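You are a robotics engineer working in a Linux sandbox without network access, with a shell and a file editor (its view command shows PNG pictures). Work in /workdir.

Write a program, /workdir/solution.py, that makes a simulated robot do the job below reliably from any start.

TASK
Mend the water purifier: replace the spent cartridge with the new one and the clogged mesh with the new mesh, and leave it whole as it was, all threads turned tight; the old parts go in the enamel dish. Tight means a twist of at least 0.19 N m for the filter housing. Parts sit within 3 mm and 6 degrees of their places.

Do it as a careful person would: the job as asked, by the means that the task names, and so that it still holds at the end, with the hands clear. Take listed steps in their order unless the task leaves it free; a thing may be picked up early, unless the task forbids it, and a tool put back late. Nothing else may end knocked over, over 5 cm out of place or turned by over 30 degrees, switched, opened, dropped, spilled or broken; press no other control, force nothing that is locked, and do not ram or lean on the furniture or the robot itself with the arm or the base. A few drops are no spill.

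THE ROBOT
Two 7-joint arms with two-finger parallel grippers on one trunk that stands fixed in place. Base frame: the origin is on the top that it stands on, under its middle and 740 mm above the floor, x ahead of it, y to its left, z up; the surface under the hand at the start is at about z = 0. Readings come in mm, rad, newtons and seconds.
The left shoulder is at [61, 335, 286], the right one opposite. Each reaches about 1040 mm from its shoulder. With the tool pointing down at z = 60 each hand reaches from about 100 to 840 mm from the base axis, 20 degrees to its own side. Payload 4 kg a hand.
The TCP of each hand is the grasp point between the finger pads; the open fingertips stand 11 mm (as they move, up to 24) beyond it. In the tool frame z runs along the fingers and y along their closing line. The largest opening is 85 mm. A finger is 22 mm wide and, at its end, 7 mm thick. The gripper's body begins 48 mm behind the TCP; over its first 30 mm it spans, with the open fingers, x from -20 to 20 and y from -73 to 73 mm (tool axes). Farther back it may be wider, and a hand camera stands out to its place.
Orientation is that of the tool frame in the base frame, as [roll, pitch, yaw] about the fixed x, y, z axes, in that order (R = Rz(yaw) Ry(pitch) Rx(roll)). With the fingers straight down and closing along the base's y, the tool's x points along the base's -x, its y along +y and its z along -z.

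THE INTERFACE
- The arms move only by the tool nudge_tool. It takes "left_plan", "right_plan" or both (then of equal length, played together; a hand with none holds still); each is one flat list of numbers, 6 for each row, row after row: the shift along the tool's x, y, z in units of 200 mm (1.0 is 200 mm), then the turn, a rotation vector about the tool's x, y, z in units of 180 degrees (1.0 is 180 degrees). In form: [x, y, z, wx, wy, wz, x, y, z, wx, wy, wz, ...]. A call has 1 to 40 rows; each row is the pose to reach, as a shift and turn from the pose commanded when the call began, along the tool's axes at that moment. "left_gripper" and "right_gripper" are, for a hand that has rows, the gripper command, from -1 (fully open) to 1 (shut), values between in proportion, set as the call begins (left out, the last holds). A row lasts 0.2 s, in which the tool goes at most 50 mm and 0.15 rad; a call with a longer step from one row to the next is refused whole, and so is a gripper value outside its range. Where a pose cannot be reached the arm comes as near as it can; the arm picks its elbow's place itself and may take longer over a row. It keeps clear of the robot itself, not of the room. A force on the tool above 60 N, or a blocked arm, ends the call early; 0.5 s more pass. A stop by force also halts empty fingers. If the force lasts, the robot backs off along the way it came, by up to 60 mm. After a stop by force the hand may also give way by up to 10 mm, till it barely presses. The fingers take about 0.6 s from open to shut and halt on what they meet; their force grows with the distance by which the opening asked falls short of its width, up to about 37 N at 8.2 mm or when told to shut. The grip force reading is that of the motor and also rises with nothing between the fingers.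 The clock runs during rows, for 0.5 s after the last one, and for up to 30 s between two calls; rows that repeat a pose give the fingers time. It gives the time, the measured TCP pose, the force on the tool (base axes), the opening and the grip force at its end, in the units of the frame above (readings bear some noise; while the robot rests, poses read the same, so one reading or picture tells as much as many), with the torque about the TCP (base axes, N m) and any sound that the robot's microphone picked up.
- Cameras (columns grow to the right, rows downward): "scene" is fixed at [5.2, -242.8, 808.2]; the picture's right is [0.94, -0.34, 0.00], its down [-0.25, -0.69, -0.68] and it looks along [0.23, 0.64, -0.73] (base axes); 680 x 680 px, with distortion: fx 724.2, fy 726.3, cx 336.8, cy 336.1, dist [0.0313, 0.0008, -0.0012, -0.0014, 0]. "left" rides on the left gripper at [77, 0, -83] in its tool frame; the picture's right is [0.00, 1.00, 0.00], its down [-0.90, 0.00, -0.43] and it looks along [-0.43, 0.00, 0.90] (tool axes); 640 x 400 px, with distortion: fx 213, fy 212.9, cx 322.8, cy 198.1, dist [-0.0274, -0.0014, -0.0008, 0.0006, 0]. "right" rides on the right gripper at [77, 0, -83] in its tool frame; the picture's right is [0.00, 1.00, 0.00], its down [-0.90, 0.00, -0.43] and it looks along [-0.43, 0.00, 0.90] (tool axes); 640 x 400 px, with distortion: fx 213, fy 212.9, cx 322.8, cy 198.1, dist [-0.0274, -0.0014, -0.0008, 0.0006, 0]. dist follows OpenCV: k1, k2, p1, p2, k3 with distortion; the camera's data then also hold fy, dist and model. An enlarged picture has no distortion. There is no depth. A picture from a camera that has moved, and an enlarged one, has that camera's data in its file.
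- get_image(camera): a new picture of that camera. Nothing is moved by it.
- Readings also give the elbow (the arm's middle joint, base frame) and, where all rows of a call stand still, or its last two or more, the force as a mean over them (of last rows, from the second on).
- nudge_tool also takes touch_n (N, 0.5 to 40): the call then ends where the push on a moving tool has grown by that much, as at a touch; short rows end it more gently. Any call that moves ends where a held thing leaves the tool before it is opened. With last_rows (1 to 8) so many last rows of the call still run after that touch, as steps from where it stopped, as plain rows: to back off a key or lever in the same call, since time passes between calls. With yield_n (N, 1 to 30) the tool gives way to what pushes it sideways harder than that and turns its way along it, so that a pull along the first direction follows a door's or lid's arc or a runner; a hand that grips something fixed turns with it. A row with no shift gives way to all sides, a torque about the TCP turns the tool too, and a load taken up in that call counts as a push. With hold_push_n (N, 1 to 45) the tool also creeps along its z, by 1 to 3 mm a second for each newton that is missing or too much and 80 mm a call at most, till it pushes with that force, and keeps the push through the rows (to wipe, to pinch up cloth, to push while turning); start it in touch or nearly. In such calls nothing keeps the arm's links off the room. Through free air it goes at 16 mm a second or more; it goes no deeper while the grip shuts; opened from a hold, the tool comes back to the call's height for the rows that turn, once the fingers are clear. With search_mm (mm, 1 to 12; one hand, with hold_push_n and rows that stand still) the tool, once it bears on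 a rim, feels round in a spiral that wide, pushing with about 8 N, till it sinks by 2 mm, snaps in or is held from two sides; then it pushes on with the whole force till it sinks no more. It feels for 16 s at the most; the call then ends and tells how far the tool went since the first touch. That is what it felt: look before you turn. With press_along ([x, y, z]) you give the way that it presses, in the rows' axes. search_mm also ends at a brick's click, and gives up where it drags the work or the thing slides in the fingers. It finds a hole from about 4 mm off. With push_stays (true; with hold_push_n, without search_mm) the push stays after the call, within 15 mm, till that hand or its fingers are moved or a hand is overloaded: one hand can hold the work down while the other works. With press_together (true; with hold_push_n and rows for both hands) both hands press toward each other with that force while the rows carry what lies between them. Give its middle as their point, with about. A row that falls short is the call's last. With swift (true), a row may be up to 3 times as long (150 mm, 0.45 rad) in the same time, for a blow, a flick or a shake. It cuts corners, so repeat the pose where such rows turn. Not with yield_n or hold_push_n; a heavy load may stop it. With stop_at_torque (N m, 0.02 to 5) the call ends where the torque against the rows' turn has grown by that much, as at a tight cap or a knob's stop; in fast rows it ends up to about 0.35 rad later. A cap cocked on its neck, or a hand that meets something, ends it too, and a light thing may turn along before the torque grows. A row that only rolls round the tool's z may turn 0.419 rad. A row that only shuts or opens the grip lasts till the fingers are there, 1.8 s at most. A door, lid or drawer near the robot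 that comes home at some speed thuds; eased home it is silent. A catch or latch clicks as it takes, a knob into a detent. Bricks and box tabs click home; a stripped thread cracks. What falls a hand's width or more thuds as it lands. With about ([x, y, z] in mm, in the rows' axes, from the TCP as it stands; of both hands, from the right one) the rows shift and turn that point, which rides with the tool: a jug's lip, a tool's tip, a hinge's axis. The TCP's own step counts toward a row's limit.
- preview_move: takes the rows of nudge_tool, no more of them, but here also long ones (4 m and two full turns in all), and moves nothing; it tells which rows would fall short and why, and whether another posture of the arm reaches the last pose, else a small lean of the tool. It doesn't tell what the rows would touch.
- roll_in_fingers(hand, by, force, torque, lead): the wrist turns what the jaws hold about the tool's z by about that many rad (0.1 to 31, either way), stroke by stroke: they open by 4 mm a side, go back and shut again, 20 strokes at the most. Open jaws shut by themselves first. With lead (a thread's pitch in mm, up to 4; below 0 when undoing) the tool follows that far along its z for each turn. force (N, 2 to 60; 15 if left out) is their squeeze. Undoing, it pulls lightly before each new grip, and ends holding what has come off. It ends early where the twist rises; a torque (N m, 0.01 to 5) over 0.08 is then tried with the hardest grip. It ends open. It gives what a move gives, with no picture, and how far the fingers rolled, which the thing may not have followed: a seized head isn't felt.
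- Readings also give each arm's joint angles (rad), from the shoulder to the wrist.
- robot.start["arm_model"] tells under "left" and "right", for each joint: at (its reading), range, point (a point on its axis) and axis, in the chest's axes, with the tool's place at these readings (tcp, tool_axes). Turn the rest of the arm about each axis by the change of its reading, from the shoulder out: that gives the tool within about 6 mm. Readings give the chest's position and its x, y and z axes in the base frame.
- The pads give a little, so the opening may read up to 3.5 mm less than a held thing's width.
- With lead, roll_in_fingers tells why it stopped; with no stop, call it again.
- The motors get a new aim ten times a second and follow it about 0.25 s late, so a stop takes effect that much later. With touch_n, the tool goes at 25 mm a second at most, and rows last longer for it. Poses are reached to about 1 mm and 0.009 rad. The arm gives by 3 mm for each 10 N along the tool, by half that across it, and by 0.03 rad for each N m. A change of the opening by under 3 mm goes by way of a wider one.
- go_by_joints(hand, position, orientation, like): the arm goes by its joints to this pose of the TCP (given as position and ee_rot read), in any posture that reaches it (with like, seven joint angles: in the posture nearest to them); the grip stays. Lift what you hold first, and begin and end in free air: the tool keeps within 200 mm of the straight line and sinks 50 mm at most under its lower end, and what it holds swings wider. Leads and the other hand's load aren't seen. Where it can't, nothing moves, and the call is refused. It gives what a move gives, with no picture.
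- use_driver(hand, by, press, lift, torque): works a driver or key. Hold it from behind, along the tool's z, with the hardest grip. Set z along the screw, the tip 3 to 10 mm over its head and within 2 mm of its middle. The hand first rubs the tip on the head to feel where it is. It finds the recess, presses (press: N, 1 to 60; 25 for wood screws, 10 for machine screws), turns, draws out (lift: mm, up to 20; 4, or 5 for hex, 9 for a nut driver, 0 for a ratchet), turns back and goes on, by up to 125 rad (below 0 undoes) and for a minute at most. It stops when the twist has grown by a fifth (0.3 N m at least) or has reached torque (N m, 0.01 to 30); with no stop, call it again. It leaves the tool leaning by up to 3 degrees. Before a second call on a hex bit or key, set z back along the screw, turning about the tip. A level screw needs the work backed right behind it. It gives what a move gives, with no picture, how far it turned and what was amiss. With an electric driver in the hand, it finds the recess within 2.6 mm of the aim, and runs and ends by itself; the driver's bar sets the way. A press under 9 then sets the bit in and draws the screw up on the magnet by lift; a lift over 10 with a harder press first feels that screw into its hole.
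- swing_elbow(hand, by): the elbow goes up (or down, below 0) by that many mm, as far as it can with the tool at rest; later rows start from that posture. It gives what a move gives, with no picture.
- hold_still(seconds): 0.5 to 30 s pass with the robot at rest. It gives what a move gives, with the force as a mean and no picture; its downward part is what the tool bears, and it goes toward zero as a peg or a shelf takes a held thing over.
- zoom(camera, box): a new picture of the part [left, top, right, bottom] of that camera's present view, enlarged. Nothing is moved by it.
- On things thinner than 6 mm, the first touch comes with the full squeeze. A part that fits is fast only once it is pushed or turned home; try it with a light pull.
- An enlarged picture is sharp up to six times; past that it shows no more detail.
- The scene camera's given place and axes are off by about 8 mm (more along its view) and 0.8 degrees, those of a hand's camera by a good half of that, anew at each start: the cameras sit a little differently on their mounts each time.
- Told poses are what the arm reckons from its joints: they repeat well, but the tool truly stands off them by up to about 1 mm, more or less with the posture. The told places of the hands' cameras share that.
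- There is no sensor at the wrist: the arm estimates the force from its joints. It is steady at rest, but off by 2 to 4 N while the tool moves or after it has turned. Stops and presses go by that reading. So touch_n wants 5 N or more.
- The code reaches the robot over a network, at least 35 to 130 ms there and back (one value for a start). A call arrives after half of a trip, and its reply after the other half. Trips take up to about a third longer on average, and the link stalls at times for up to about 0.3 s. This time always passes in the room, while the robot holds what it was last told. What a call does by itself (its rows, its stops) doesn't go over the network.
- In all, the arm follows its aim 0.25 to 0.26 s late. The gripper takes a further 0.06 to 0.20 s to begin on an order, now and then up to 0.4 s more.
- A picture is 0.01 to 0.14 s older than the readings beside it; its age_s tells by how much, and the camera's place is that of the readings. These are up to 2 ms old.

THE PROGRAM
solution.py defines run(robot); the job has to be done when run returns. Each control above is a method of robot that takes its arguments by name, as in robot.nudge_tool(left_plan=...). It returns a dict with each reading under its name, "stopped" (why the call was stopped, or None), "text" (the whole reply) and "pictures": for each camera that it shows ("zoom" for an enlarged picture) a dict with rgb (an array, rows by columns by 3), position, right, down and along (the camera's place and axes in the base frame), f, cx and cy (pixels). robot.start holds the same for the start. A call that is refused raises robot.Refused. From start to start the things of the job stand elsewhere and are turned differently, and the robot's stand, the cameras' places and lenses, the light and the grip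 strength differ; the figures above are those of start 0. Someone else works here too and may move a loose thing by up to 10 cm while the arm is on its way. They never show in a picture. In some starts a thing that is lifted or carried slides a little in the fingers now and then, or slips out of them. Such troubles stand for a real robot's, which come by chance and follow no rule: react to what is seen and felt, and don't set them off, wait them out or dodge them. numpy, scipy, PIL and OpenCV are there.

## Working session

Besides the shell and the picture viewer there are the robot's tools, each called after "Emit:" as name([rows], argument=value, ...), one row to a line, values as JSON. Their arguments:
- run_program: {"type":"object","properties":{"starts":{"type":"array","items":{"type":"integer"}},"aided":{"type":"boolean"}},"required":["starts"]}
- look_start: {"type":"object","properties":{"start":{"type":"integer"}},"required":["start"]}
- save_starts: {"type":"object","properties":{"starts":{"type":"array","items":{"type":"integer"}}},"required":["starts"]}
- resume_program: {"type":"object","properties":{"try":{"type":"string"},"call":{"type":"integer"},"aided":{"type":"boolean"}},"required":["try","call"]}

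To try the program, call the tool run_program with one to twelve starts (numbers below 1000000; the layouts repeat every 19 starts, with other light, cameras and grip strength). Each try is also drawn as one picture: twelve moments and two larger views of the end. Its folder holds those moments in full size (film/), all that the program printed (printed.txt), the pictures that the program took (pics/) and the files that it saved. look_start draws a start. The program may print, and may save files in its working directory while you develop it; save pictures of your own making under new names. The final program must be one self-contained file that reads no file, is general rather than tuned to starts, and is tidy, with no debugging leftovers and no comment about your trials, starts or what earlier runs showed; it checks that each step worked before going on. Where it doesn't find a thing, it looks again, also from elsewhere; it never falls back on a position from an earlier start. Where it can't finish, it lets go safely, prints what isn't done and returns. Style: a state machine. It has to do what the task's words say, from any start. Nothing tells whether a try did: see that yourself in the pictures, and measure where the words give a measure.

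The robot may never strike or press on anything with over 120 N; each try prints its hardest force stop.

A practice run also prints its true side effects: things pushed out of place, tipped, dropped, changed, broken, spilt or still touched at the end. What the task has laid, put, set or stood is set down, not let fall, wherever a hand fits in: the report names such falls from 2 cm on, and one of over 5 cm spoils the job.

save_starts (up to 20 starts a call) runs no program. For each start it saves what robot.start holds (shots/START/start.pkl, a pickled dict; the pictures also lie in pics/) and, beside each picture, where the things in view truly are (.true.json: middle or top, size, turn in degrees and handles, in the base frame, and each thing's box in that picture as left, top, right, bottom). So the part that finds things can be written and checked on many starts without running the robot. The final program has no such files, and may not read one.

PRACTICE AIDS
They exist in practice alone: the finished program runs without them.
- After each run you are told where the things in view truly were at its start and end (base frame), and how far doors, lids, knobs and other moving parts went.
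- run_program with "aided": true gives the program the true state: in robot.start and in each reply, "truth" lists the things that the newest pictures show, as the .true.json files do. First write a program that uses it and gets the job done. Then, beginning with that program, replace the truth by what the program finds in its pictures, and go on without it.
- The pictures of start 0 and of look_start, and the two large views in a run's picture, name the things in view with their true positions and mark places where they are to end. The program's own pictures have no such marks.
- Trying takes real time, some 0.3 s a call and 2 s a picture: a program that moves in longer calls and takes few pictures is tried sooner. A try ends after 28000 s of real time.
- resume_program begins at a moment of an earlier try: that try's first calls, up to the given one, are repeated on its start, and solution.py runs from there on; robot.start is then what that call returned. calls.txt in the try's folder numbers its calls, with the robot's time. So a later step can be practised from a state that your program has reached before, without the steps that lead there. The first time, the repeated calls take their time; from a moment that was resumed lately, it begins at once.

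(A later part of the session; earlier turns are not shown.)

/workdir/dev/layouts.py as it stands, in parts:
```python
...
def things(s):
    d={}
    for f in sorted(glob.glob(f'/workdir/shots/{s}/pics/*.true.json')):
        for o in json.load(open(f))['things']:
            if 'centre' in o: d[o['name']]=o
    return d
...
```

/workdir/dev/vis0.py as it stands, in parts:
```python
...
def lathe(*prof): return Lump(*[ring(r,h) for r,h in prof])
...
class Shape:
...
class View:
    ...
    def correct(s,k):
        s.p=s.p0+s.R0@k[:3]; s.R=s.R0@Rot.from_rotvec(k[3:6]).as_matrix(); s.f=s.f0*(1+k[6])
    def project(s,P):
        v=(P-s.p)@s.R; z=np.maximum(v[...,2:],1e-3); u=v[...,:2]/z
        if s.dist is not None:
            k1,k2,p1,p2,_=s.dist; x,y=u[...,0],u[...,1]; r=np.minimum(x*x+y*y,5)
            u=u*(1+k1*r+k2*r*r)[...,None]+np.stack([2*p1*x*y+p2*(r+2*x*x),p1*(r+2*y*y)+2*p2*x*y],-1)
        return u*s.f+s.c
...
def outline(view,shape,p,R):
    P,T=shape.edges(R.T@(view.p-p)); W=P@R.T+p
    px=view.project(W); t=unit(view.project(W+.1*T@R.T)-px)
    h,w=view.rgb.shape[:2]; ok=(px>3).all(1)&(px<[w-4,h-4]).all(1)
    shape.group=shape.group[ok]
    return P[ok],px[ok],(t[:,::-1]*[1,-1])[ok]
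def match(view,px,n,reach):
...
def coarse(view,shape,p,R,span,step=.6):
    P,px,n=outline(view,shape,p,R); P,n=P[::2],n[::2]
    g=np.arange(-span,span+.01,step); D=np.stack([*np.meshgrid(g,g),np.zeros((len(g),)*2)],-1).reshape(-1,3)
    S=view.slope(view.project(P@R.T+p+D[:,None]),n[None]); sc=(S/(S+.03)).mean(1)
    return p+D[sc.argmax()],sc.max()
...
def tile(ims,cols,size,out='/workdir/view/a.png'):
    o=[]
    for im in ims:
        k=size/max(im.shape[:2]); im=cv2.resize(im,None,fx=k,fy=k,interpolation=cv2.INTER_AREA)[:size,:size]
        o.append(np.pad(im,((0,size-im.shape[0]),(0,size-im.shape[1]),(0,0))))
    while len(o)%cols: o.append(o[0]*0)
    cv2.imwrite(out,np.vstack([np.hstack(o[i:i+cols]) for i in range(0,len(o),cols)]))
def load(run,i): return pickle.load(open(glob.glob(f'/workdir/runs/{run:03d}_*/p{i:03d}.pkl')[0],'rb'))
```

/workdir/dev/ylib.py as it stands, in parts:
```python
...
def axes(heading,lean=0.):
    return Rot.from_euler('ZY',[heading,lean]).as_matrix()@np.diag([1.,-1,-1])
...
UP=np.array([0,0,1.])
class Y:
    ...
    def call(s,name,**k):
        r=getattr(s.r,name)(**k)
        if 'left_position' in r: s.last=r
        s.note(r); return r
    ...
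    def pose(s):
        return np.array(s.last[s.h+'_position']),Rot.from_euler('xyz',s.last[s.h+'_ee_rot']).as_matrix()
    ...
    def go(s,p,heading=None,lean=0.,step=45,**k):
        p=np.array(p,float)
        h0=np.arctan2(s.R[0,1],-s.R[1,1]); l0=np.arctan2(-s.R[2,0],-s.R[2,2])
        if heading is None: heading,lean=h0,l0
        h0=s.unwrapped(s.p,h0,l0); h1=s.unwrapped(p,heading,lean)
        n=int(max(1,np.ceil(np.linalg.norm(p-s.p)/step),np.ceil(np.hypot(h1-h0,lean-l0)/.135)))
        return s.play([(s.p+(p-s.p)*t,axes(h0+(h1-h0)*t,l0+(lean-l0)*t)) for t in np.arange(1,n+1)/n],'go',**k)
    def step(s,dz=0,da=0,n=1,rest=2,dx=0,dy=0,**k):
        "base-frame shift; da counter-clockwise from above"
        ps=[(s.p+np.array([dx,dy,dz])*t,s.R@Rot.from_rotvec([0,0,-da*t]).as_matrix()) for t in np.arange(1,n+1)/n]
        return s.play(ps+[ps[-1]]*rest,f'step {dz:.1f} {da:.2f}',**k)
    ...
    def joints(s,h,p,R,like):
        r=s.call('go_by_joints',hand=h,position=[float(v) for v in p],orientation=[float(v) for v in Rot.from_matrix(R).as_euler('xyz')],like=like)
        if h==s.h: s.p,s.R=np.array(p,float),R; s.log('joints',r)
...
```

```bash
cd /workdir && python3 - <<'E'
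import pickle,glob,numpy as np
for s in (0,1,11):
    for f in sorted(glob.glob(f'runs/014_start{s}/p*.pkl'))[1:]:
        r=pickle.load(open(f,'rb'))['read']; print(s,f[-7:-4],r['t'],r['right_position'],r['right_joint angles'],r['right_elbow'])
E
cat runs/014_start11/calls.txt | cut -c1-150 | head -30
```

```text
0 001 16.4 [279.8, -119.7, 400.3] [0.841, -0.028, 0.08, 1.588, 0.0, 1.58, 0.038] [56.0, -342.0, 705.9]
0 002 17.5 [279.6, -120.4, 350.0] [0.831, -0.019, 0.073, 1.74, 0.0, 1.421, 0.042] [59.1, -339.1, 707.1]
0 003 21.2 [219.7, -259.5, 350.0] [0.38, -0.339, -0.014, 1.984, -0.007, 1.494, -1.597] [-68.0, -387.0, 683.1]
0 004 23.8 [299.1, 170.1, 348.7] [0.951, 0.646, -0.412, 0.855, 0.244, 1.681, -2.463] [211.1, -128.9, 623.0]
0 005 27.0 [330.6, 150.1, 350.0] [0.761, 0.696, -0.752, 0.862, 0.456, 1.717, -0.81] [257.9, -151.1, 612.1]
0 006 31.9 [230.0, 79.8, 349.9] [0.456, 0.726, -1.527, 1.316, 0.74, 1.73, 1.482] [310.9, -219.8, 604.9]
0 007 33.7 [229.7, -159.8, 350.0] [-0.557, 0.641, -2.162, 1.855, 0.525, 1.656, 1.243] [262.0, -473.9, 626.0]
0 008 36.1 [174.5, 180.6, 214.9] [0.768, 0.962, -1.349, 1.33, 0.929, 1.538, 1.635] [313.0, -99.9, 531.9]
0 009 39.1 [202.5, 132.5, 214.8] [0.688, 0.73, -1.058, 1.487, 0.646, 1.306, 0.29] [279.0, -162.0, 603.1]
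0 010 42.1 [175.0, 180.0, 214.7] [0.998, 0.663, -0.628, 1.346, 0.389, 1.255, -1.101] [203.9, -118.1, 620.1]
0 011 45.1 [145.7, 226.5, 214.9] [1.285, 0.691, -0.258, 1.182, 0.169, 1.29, -2.532] [141.1, -74.9, 610.8]
0 012 46.5 [190.9, 154.4, 290.5] [1.145, 0.494, -0.267, 1.278, 0.126, 1.386, -2.403] [147.1, -152.0, 657.2]
0 013 49.6 [123.8, 148.7, 289.6] [1.052, 0.513, -0.646, 1.34, 0.309, 1.391, -1.143] [166.2, -157.2, 654.1]
0 014 51.6 [172.4, 170.9, 214.8] [0.792, 0.447, -0.775, 1.838, 0.607, 0.648, -0.532] [190.2, -208.1, 667.0]
0 015 53.6 [174.2, 179.8, 190.0] [0.853, 0.798, -0.953, 1.386, 0.649, 1.285, 0.26] [260.9, -111.0, 583.9]
1 001 17.4 [279.5, -119.9, 399.9] [0.578, -0.019, -0.175, 1.581, -0.005, 1.581, 0.051] [55.1, -339.9, 705.9]
1 002 18.5 [279.9, -120.3, 349.7] [0.572, -0.01, -0.18, 1.731, -0.003, 1.422, 0.049] [57.9, -338.0, 706.9]
1 003 22.1 [220.0, -260.5, 349.9] [0.187, -0.34, -0.126, 1.981, -0.045, 1.496, -1.503] [-77.8, -361.9, 681.8]
1 004 24.9 [299.6, 169.9, 348.9] [0.895, 0.665, -0.557, 0.859, 0.335, 1.689, -2.51] [225.1, -133.0, 618.9]
1 005 28.3 [329.9, 150.0, 350.0] [0.717, 0.731, -0.908, 0.862, 0.564, 1.745, -0.869] [274.0, -153.0, 602.1]
1 006 33.1 [229.7, 79.6, 349.6] [0.461, 0.796, -1.639, 1.319, 0.826, 1.792, 1.407] [331.1, -209.0, 584.9]
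1 007 35.0 [229.6, -159.9, 349.9] [-0.447, 0.728, -2.199, 1.854, 0.578, 1.73, 1.112] [302.2, -462.9, 604.1]
1 008 36.6 [142.9, -80.9, 215.1] [0.129, 0.787, -1.859, 2.143, 0.763, 1.358, 1.25] [353.0, -306.0, 586.9]
1 009 39.6 [165.8, -130.7, 215.2] [-0.401, 0.405, -1.831, 2.234, 0.452, 1.061, 0.316] [202.1, -405.1, 674.9]
1 010 42.7 [142.6, -81.3, 215.4] [0.101, 0.117, -1.218, 2.145, 0.136, 0.965, -0.949] [104.0, -335.0, 704.0]
1 011 45.7 [118.3, -32.0, 214.7] [0.644, 0.187, -0.834, 2.049, 0.168, 0.974, -2.665] [122.9, -291.9, 700.0]
1 012 47.0 [156.4, -108.0, 289.7] [0.37, -0.155, -0.656, 2.023, -0.103, 1.239, -2.086] [-2.0, -360.9, 701.0]
1 013 50.0 [88.5, -107.2, 289.7] [0.703, -0.202, -0.585, 2.058, -0.112, 1.255, -0.796] [-3.0, -392.0, 696.9]
1 014 52.0 [139.8, -90.9, 214.4] [1.075, -0.284, -0.11, 2.503, -0.117, 0.527, 0.157] [7.8, -437.0, 689.0]
1 015 54.1 [143.3, -80.8, 189.8] [1.239, 0.063, -0.007, 2.225, 0.005, 0.855, 0.749] [74.0, -307.2, 706.2]
11 001 16.8 [280.0, -120.3, 400.1] [0.728, -0.024, -0.03, 1.585, 0.0, 1.581, 0.042] [56.0, -341.0, 706.0]
11 002 18.0 [280.3, -119.5, 350.1] [0.721, -0.012, -0.038, 1.733, 0.0, 1.422, 0.04] [59.0, -337.9, 707.0]
11 003 21.6 [220.2, -260.2, 349.7] [0.38, -0.335, -0.012, 1.981, -0.007, 1.496, -1.593] [-66.0, -386.2, 682.9]
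11 004 25.1 [300.6, 169.3, 350.5] [0.949, 0.644, -0.41, 0.853, 0.243, 1.682, -2.456] [210.9, -130.2, 623.9]
11 005 28.5 [330.1, 149.8, 350.2] [0.764, 0.693, -0.744, 0.864, 0.452, 1.716, -0.813] [256.1, -151.0, 612.1]
11 006 34.1 [230.3, 79.8, 350.2] [0.454, 0.723, -1.524, 1.314, 0.735, 1.728, 1.477] [311.1, -220.0, 605.1]
11 007 36.1 [226.8, -128.9, 351.1] [-0.433, 0.597, -2.075, 1.813, 0.534, 1.634, 1.276] [265.1, -440.8, 637.2]
11 008 38.4 [302.4, 139.5, 215.2] [0.518, 0.981, -1.374, 1.318, 0.962, 1.555, 1.655] [365.9, -166.8, 524.9]
11 009 41.4 [319.0, 87.2, 216.5] [0.433, 0.75, -1.089, 1.468, 0.686, 1.328, 0.298] [319.9, -218.9, 596.9]
11 010 44.5 [301.7, 139.3, 216.2] [0.735, 0.681, -0.675, 1.332, 0.442, 1.271, -1.107] [258.8, -158.9, 614.7]
11 011 47.7 [283.3, 191.7, 216.2] [1.018, 0.703, -0.302, 1.166, 0.209, 1.299, -2.529] [206.9, -103.0, 608.1]
11 012 49.7 [310.9, 112.4, 290.1] [0.878, 0.513, -0.309, 1.255, 0.161, 1.393, -2.396] [195.0, -176.2, 653.0]
11 013 53.5 [244.0, 120.8, 290.3] [0.787, 0.524, -0.681, 1.332, 0.342, 1.395, -1.131] [211.0, -188.1, 652.1]
11 014 55.6 [298.7, 130.5, 216.2] [0.49, 0.476, -0.843, 1.824, 0.66, 0.667, -0.532] [229.8, -247.9, 662.1]
11 015 57.7 [302.4, 140.3, 190.6] [0.602, 0.824, -0.988, 1.36, 0.695, 1.318, 0.264] [316.1, -164.0, 575.9]
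1 1.4 s nudge_tool
2 9.3 s go_by_joints
3 16.8 s go_by_joints
4 16.9 s get_image
5 17.0 s get_image
6 18.0 s nudge_tool
7 18.0 s get_image
8 21.6 s nudge_tool
9 21.7 s get_image
10 25.1 s nudge_tool
11 25.1 s get_image
12 28.5 s nudge_tool
13 28.6 s get_image
14 34.1 s nudge_tool
15 34.1 s get_image
16 36.1 s nudge_tool
17 36.1 s get_image
18 38.4 s nudge_tool
19 38.4 s zoom
20 41.4 s nudge_tool
21 41.5 s zoom
22 44.5 s nudge_tool
23 44.5 s zoom
24 47.7 s nudge_tool
25 47.8 s zoom
26 49.7 s nudge_tool
27 49.8 s zoom
28 53.5 s nudge_tool
29 53.6 s zoom
30 55.6 s nudge_tool
```

View /workdir/runs/014_start11/film.png

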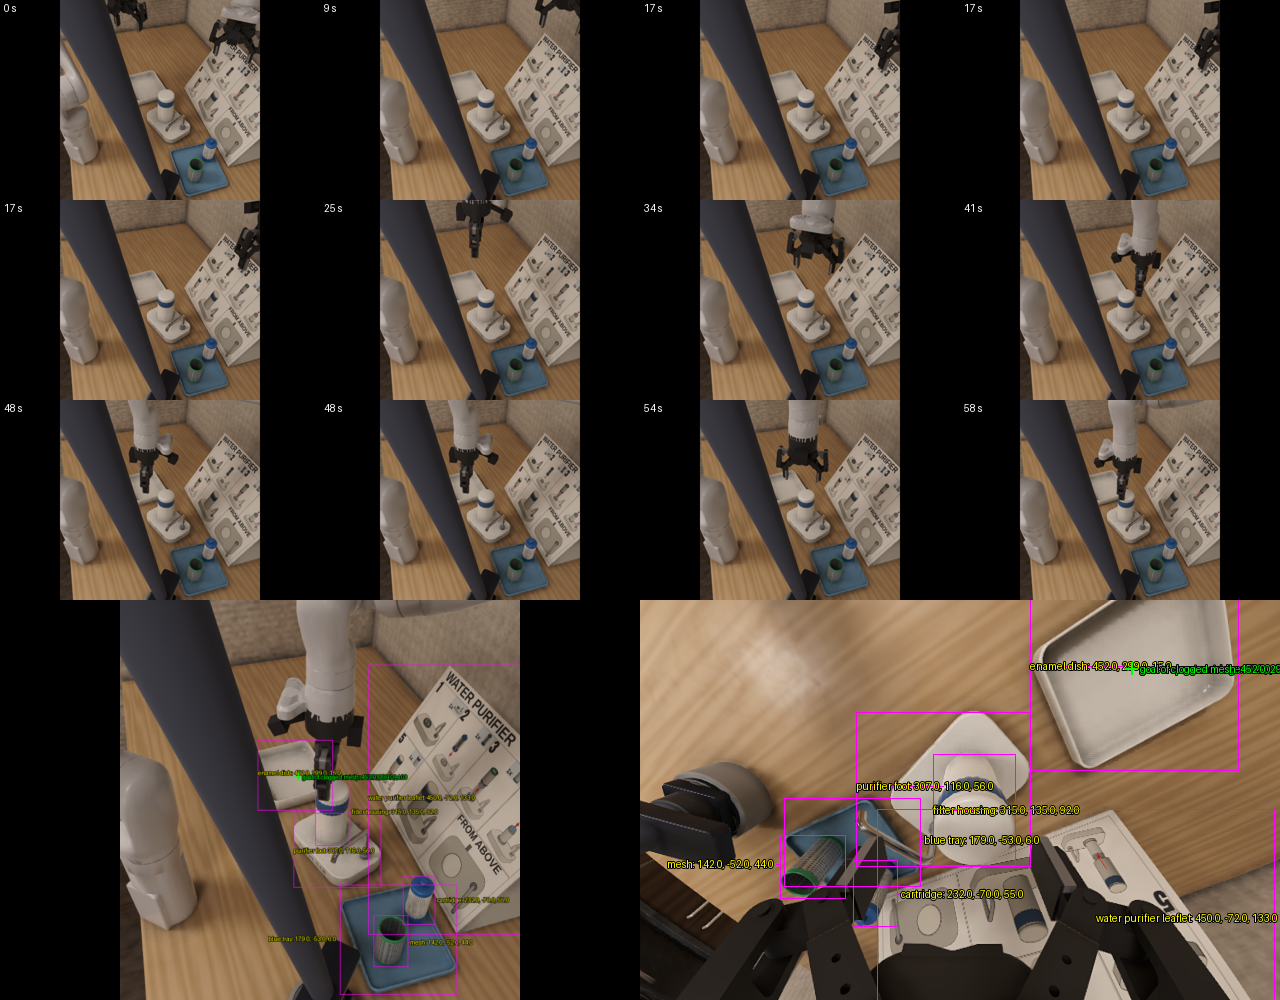

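```bash
cd /workdir && cat > solution.py <<'E'
import sys; sys.path.insert(0,'/workdir/dev')
from ylib import *
def run(robot):
  try:
    x=Y(robot); x.quiet=True
    t=[x.last['t']]
    def show(tag):
        r=x.last; p,R=x.pose(); W=p-310*R[:,2]-x.base; E=np.array(r['right_elbow'])-x.base
        u=W/np.linalg.norm(W); side=np.cross(UP,u); side/=np.linalg.norm(side); top=np.cross(u,side)
        print(f"{tag:14s} dt {r['t']-t[0]:.1f} sw {np.arctan2(E@side,E@top):.2f}",r['right_joint angles'],'e',np.round(p-x.p,1),np.round(1000*Rot.from_matrix(R@x.R.T).as_rotvec()),r['stopped']); t[0]=r['t']
    def swing():
        try: r=x.call('swing_elbow',hand='right',by=150); print([k for k in r if ' ' in k and not k.startswith(('left','right','chest'))])
        except robot.Refused as e: print(e)
        show('swing')
    show('start')
    x.go([175,180,300],1.35); show('out')
    x.step(0,0,10); show('rest')
    for i in range(3): x.step(-60,0,10); show('down'); x.step(60,0,10); show('up')
    swing(); swing()
    x.step(0,1.5,5); show('roll+1.5')
    for i in range(2):
        x.step(0,-3,10); show('roll-3'); x.step(0,3,10); show('roll+3')
    x.step(0,-1.5,5); show('roll-1.5')
    x.joints('right',[175,180,300],axes(1.35),[1.35,.5,0,1.3,0,1.3,0]); show('joints same')
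    x.joints('right',[175,180,300],axes(2.85),[1.35,.5,0,1.3,0,1.3,1.5]); show('joints turn')
    x.step(-60,0,10); show('down'); x.step(60,0,10); show('up')
    x.joints('right',[300,0,300],axes(2.4),[.94,.2,0,1.7,0,1.3,1.5]); show('joints 220')
    x.go([175,180,300],2.85); show('go'); x.go([300,0,300],2.4); show('back'); swing()
    x.go([300,0,300],-.6); show('turn'); swing()
    x.go([175,180,300],-.15); show('go'); x.go([300,0,300],-.6); show('back'); swing()
    x.go([250,-150,300],.75); show('go'); swing(); x.go([250,-150,220],.75); show('down'); x.go([280,250,220],1.2); show('far');x.go([250,-150,220],.75); show('near')
  finally: print(' '*3000)
E
```

```text
(no output)
```

Emit:
resume_program(try="014_start0", call=3, aided=true)

```text
start 0: the program ran to its end; ended at 101 s after 34 calls; force stops 0; side effects: none; picture: runs/015_start0/film.png
truly, at the start (base frame, mm): purifier foot middle [177.0, 160.0, 56.0], turned -89.0 degrees; cartridge middle [349.0, 188.0, 51.0], turned -157.0 degrees; mesh middle [316.0, 118.0, 40.0], turned -151.0 degrees; filter housing middle [175.0, 180.0, 92.0], turned -89.0 degrees; enamel dish top [291.0, 385.0, 4.0], turned -92.0 degrees; water purifier leaflet middle [535.0, 134.0, 133.0], turned -98.0 degrees; enamel dish middle [291.0, 385.0, 15.0], turned -92.0 degrees; blue tray middle [273.0, -86.0, 6.0], turned -92.0 degrees
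truly, at the end (base frame, mm): purifier foot middle [177.0, 160.0, 56.0], turned -89.0 degrees; cartridge middle [349.0, 188.0, 51.0], turned -157.0 degrees; mesh middle [316.0, 118.0, 40.0], turned -151.0 degrees; filter housing middle [175.0, 180.0, 92.0], turned -89.0 degrees; enamel dish top [291.0, 385.0, 4.0], turned -92.0 degrees; blue tray middle [273.0, -86.0, 6.0], turned -92.0 degrees; water purifier leaflet middle [535.0, 134.0, 133.0], turned -98.0 degrees
```

```bash
cd /workdir && for d in $(ls -d runs/* | tail -1); do echo $d; sed 's/ *$//' $d/printed.txt; done
```

```text
runs/015_start0
start          dt 0.0 sw -0.02 [0.841, -0.028, 0.08, 1.588, 0.0, 1.58, 0.038] e [0. 0. 0.] [0. 0. 0.] None
out            dt 2.9 sw -0.20 [1.197, 0.541, -0.274, 1.175, 0.143, 1.445, -0.098] e [-0.3 -1.6 -0.7] [-1. -4.  4.] None
rest           dt 3.8 sw -0.20 [1.199, 0.543, -0.274, 1.169, 0.145, 1.449, -0.098] e [-0.1 -0.6 -0.6] [-1. -4.  4.] None
down           dt 2.9 sw -0.19 [1.194, 0.576, -0.272, 1.311, 0.157, 1.276, -0.115] e [-0.8 -0.7 -0.9] [-2. -3.  4.] None
up             dt 3.0 sw -0.20 [1.196, 0.543, -0.279, 1.173, 0.147, 1.445, -0.101] e [-0.3 -1.  -0.9] [-1. -4.  4.] None
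down           dt 2.9 sw -0.20 [1.192, 0.578, -0.276, 1.311, 0.159, 1.276, -0.117] e [-0.9 -0.3 -1. ] [-2. -3.  4.] None
up             dt 3.0 sw -0.20 [1.194, 0.543, -0.283, 1.173, 0.148, 1.445, -0.103] e [-0.3 -1.  -1.3] [-1. -4.  4.] None
down           dt 2.9 sw -0.20 [1.189, 0.576, -0.279, 1.312, 0.161, 1.276, -0.119] e [-0.9 -0.8 -0.9] [-2. -3.  4.] None
up             dt 3.0 sw -0.20 [1.192, 0.543, -0.286, 1.173, 0.15, 1.447, -0.103] e [-0.1 -1.  -1.1] [-1. -4.  4.] None
[]
swing          dt 0.8 sw -0.20 [1.192, 0.545, -0.286, 1.173, 0.15, 1.445, -0.103] e [-0.1 -1.  -1.3] [-1. -4.  4.] None
[]
swing          dt 0.9 sw -0.20 [1.192, 0.543, -0.286, 1.173, 0.15, 1.445, -0.103] e [-0.1 -1.  -1.3] [-1. -4.  4.] None
roll+1.5       dt 2.3 sw -0.66 [0.899, 0.688, -0.942, 1.154, 0.541, 1.545, 1.122] e [-0.7 -0.3 -0.9] [-2. -1.  4.] None
roll-3         dt 3.5 sw 0.56 [1.812, 0.628, 0.911, 1.194, -0.482, 1.539, -1.133] e [ 0.1 -0.6 -1.2] [-6.  3.  3.] None
roll+3         dt 3.4 sw -0.79 [0.852, 0.74, -1.093, 1.157, 0.646, 1.585, 1.054] e [-0.4 -1.  -1.5] [-1. -4.  5.] None
roll-3         dt 3.4 sw 0.61 [1.838, 0.641, 0.965, 1.199, -0.513, 1.546, -1.114] e [-0.6 -0.4 -0.8] [-2.  0.  2.] None
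roll+3         dt 3.4 sw -0.77 [0.86, 0.73, -1.063, 1.155, 0.623, 1.576, 1.066] e [-0.3 -0.7 -1.1] [-1. -4.  4.] None
roll-1.5       dt 2.2 sw 0.10 [1.464, 0.527, 0.213, 1.182, -0.108, 1.447, 0.087] e [-0.4 -0.6 -1.3] [-3.  2.  3.] None
joints same    dt 1.3 sw -0.04 [1.333, 0.529, -0.021, 1.169, 0.01, 1.447, -0.002] e [-0.1  0.1 -0.1] [-3.  2.  3.] None
joints turn    dt 5.0 sw -0.05 [1.328, 0.525, -0.035, 1.173, 0.019, 1.442, 1.485] e [0.  0.3 0.4] [ 1. -2. -5.] None
down           dt 3.0 sw -0.05 [1.319, 0.557, -0.049, 1.318, 0.028, 1.265, 1.475] e [-0.2 -0.3  0.3] [ 3. -3. -5.] None
up             dt 3.0 sw -0.07 [1.314, 0.524, -0.061, 1.178, 0.033, 1.438, 1.475] e [-0.2 -0.2  0.2] [ 3. -3. -5.] None
joints 220     dt 1.8 sw 0.01 [1.007, 0.25, 0.089, 1.592, -0.023, 1.302, 1.489] e [ 0.2 -0.5  0. ] [-0.  0.  3.] None
go             dt 1.7 sw -0.07 [1.307, 0.527, -0.075, 1.175, 0.038, 1.438, 1.471] e [-0.6  0.2  0.2] [ 3. -3. -1.] None
back           dt 2.3 sw -0.01 [0.972, 0.251, 0.042, 1.59, -0.012, 1.3, 1.475] e [-0.4  0.6  0. ] [1. 2. 3.] None
[]
swing          dt 0.8 sw -0.01 [0.972, 0.251, 0.042, 1.59, -0.012, 1.3, 1.475] e [-0.3  0.6  0. ] [1. 2. 3.] None
turn           dt 5.2 sw 0.17 [1.379, 0.272, 0.576, 1.6, -0.15, 1.316, -1.381] e [0.1 0.9 0.1] [-2. -1.  1.] None
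[]
swing          dt 0.9 sw 0.17 [1.377, 0.272, 0.576, 1.6, -0.15, 1.316, -1.381] e [0.1 1.  0.1] [-2. -1.  1.] None
go             dt 2.3 sw 0.18 [1.548, 0.529, 0.365, 1.19, -0.18, 1.449, -1.358] e [ 1.1 -0.8  0.4] [ 3. -4.  0.] None
back           dt 2.4 sw 0.16 [1.354, 0.269, 0.545, 1.602, -0.141, 1.312, -1.389] e [ 0.   0.4 -0.3] [-2. -1.  1.] None
[]
swing          dt 0.8 sw 0.16 [1.354, 0.269, 0.545, 1.602, -0.141, 1.312, -1.389] e [ 0.1  0.3 -0.1] [-2. -1.  1.] None
go             dt 2.6 sw -0.10 [1.321, -0.122, 0.504, 1.986, 0.058, 1.26, -0.084] e [-0.6  0.7 -0.4] [5. 0. 4.] None
[]
swing          dt 0.9 sw -0.10 [1.319, -0.119, 0.504, 1.984, 0.058, 1.262, -0.087] e [-0.4  0.9 -0.4] [ 3. -0.  1.] None
down           dt 0.9 sw -0.02 [1.276, -0.009, 0.525, 2.176, 0.002, 0.974, -0.003] e [-0.1  0.7  0.3] [-0.  3. -1.] None
far            dt 3.1 sw 0.22 [1.335, 0.827, 0.33, 0.89, -0.243, 1.452, 0.122] e [0.1 0.4 1.6] [ 4. -2.  3.] None
near           dt 2.4 sw -0.02 [1.246, -0.021, 0.497, 2.182, 0.005, 0.97, 0.0] e [ 0.1 -0.9  1.2] [10. -3.  2.] None
```

```bash
cd /workdir
python3 - <<'E'
import pickle,cv2,numpy as np
ims=[pickle.load(open(f'/workdir/runs/014_start1/p{i:03d}.pkl','rb'))['pic']['rgb'][:,:,::-1] for i in range(1,13)]
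ims=[cv2.resize(i,(640,400)) for i in ims]
cv2.imwrite('/workdir/view/a.png',np.vstack([np.hstack(ims[i:i+3]) for i in range(0,12,3)]))
E
```

```text
(no output)
```

View /workdir/view/a.png

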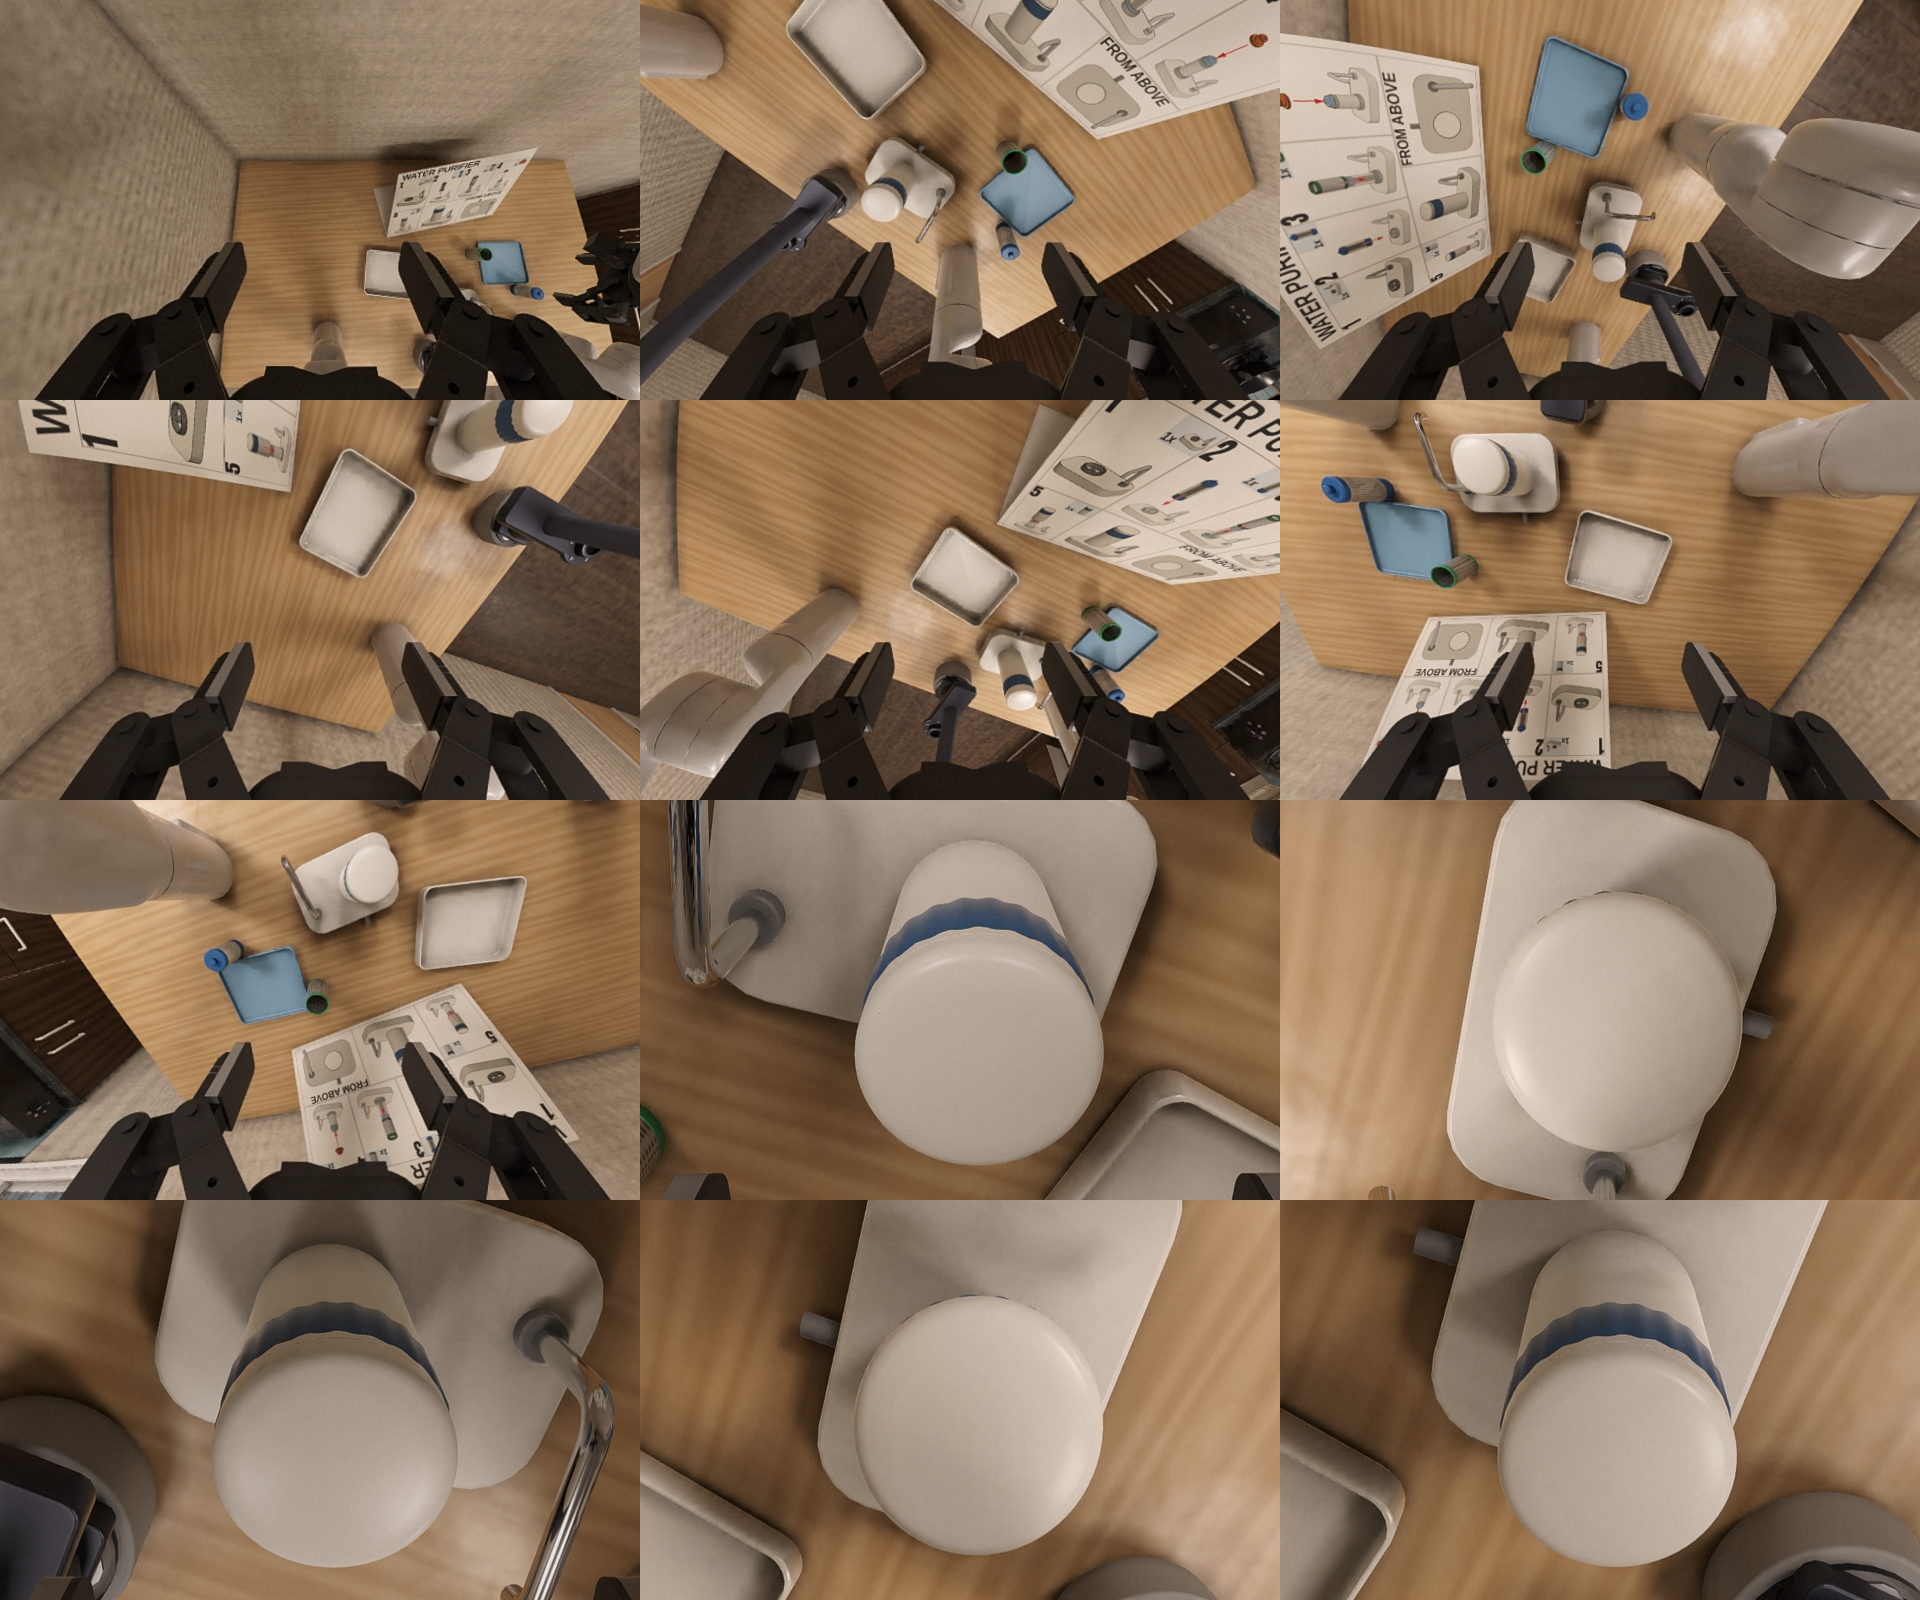

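```bash
cd /workdir && cat > dev/rect.py <<'E'
import sys; sys.path.insert(0,'/workdir/dev')
from vis0 import *
from layouts import things
from scipy.optimize import least_squares
print({(n,tuple(o['size'])) for s in range(19) for n,o in things(s).items()})
L=lambda s,i: pickle.load(open(f'/workdir/runs/014_start{s}/p{i:03d}.pkl','rb'))
a=np.radians([0,15,30,45,60,75,90]); r,f,fz,ht=30.2,7.5,7,124
sh=Shape([lathe((r,0),*zip(r-f+f*np.cos(a),ht-fz+fz*np.sin(a)))],[],1.3); I=np.eye(3)
cal={}
for s in (0,1,3,11):
    H=np.array(things(s)['filter housing']['centre'])-[0,0,62]
    V=[View(L(s,i)['pic']) for i in range(8,16)]; x=np.zeros(10); sg=np.array([5,5,5,.01,.01,.01,.01,10,10,.5])
    for it in range(4):
        Q=[]
        for v in V:
            v.correct((x*sg)[:7]); p=H+(x*sg)[7:]
            if it==0: p=max((coarse(v,sh,H+[0,0,dz],I,10,.5) for dz in(-6,-3,0,3,6)),key=lambda a:a[1])[0]
            P,px,n=outline(v,sh,p,I); d,w=match(v,px,n,4); Q.append((P,px+d[:,None]*n,n,w))
        def res(x):
            o=[x]
            for v,(P,q,n,w) in zip(V,Q): v.correct((x*sg)[:7]); o.append(np.sqrt(w)*((v.project(P+H+(x*sg)[7:])-q)*n).sum(1))
            return np.concatenate(o)
        x=least_squares(res,x,loss='soft_l1',f_scale=.7).x
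    print(s,np.round(x*sg,4),np.median(abs(res(x)))); cal[s]=(x*sg)[:7]
pickle.dump(cal,open('dev/cal.pkl','wb'))
def rect(s,i,name,z,half=110,plane=None):
    v=View(L(s,i)['pic']); v.correct(cal[s]); o={t['name']:t for k in range(8) for t in L(s,k)['truth'] if 'centre' in t}[name]
    R=Rot.from_euler('z',o['yaw'],degrees=True).as_matrix(); g=np.linspace(-half,half,481); X,Y=np.meshgrid(g,-g)
    Z=np.full(X.shape,float(z)) if plane is None else plane(Y)
    im=cv2.remap(v.rgb,v.project(np.stack([X,Y,Z],-1)@R.T+[*o['centre'][:2],0]).astype(np.float32),None,cv2.INTER_CUBIC)[:,:,::-1].copy()
    for k in range(-half//20*20,half,20):
        for j in range(-half//20*20,half,20): cv2.circle(im,(int(240+k*240/half),int(240+j*240/half)),1+(k==0 and j==0)*2,(0,0,255),-1)
    return im
tile([rect(1,4,'enamel dish',30),rect(1,6,'enamel dish',30),rect(1,7,'enamel dish',4),rect(1,3,'blue tray',12),
rect(1,7,'purifier foot',30),rect(1,2,'purifier foot',30),rect(1,7,'purifier foot',105),rect(1,2,'purifier foot',105),
rect(1,10,'purifier foot',30),rect(1,7,'water purifier leaflet',0,240),rect(1,5,'water purifier leaflet',0,240),rect(1,3,'water purifier leaflet',265,240)],4,481)
E
python3 dev/rect.py
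```

```text
{('water purifier leaflet', (420.0, 193.0, 265.0)), ('enamel dish', (180.0, 150.0, 30.0)), ('purifier foot', (170.0, 147.0, 112.0)), ('blue tray', (170.0, 150.0, 12.0)), ('cartridge', (38.0, 38.0, 101.0)), ('mesh', (44.0, 44.0, 80.0)), ('filter housing', (60.0, 60.0, 124.0))}
0 [ 9.5460e-01 -5.4830e-01  7.8312e+00  1.1000e-03 -7.0000e-04  8.0000e-04
 -1.6000e-03  3.7560e-01 -4.2550e-01  9.2610e-01] 0.40048101547855036
1 [-3.4396e+00 -3.1330e+00 -2.1413e+00 -2.5000e-03  2.4000e-03  2.4000e-03
  2.9000e-03 -1.5819e+00  1.6906e+00  9.2780e-01] 0.4050244431819092
3 [ 1.6760e-01  7.2710e-01  8.1586e+00  1.5000e-03  3.0000e-03  3.7000e-03
  5.3000e-03 -5.3760e-01 -1.1730e-01 -6.7000e-03] 0.6390837494788355
11 [ 4.0058e+00  4.0090e-01 -6.9667e+00  9.7000e-03 -7.5000e-03  7.0000e-04
  4.8000e-03  7.6910e-01  4.7890e-01 -4.6100e-02] 0.4126369103397666
```

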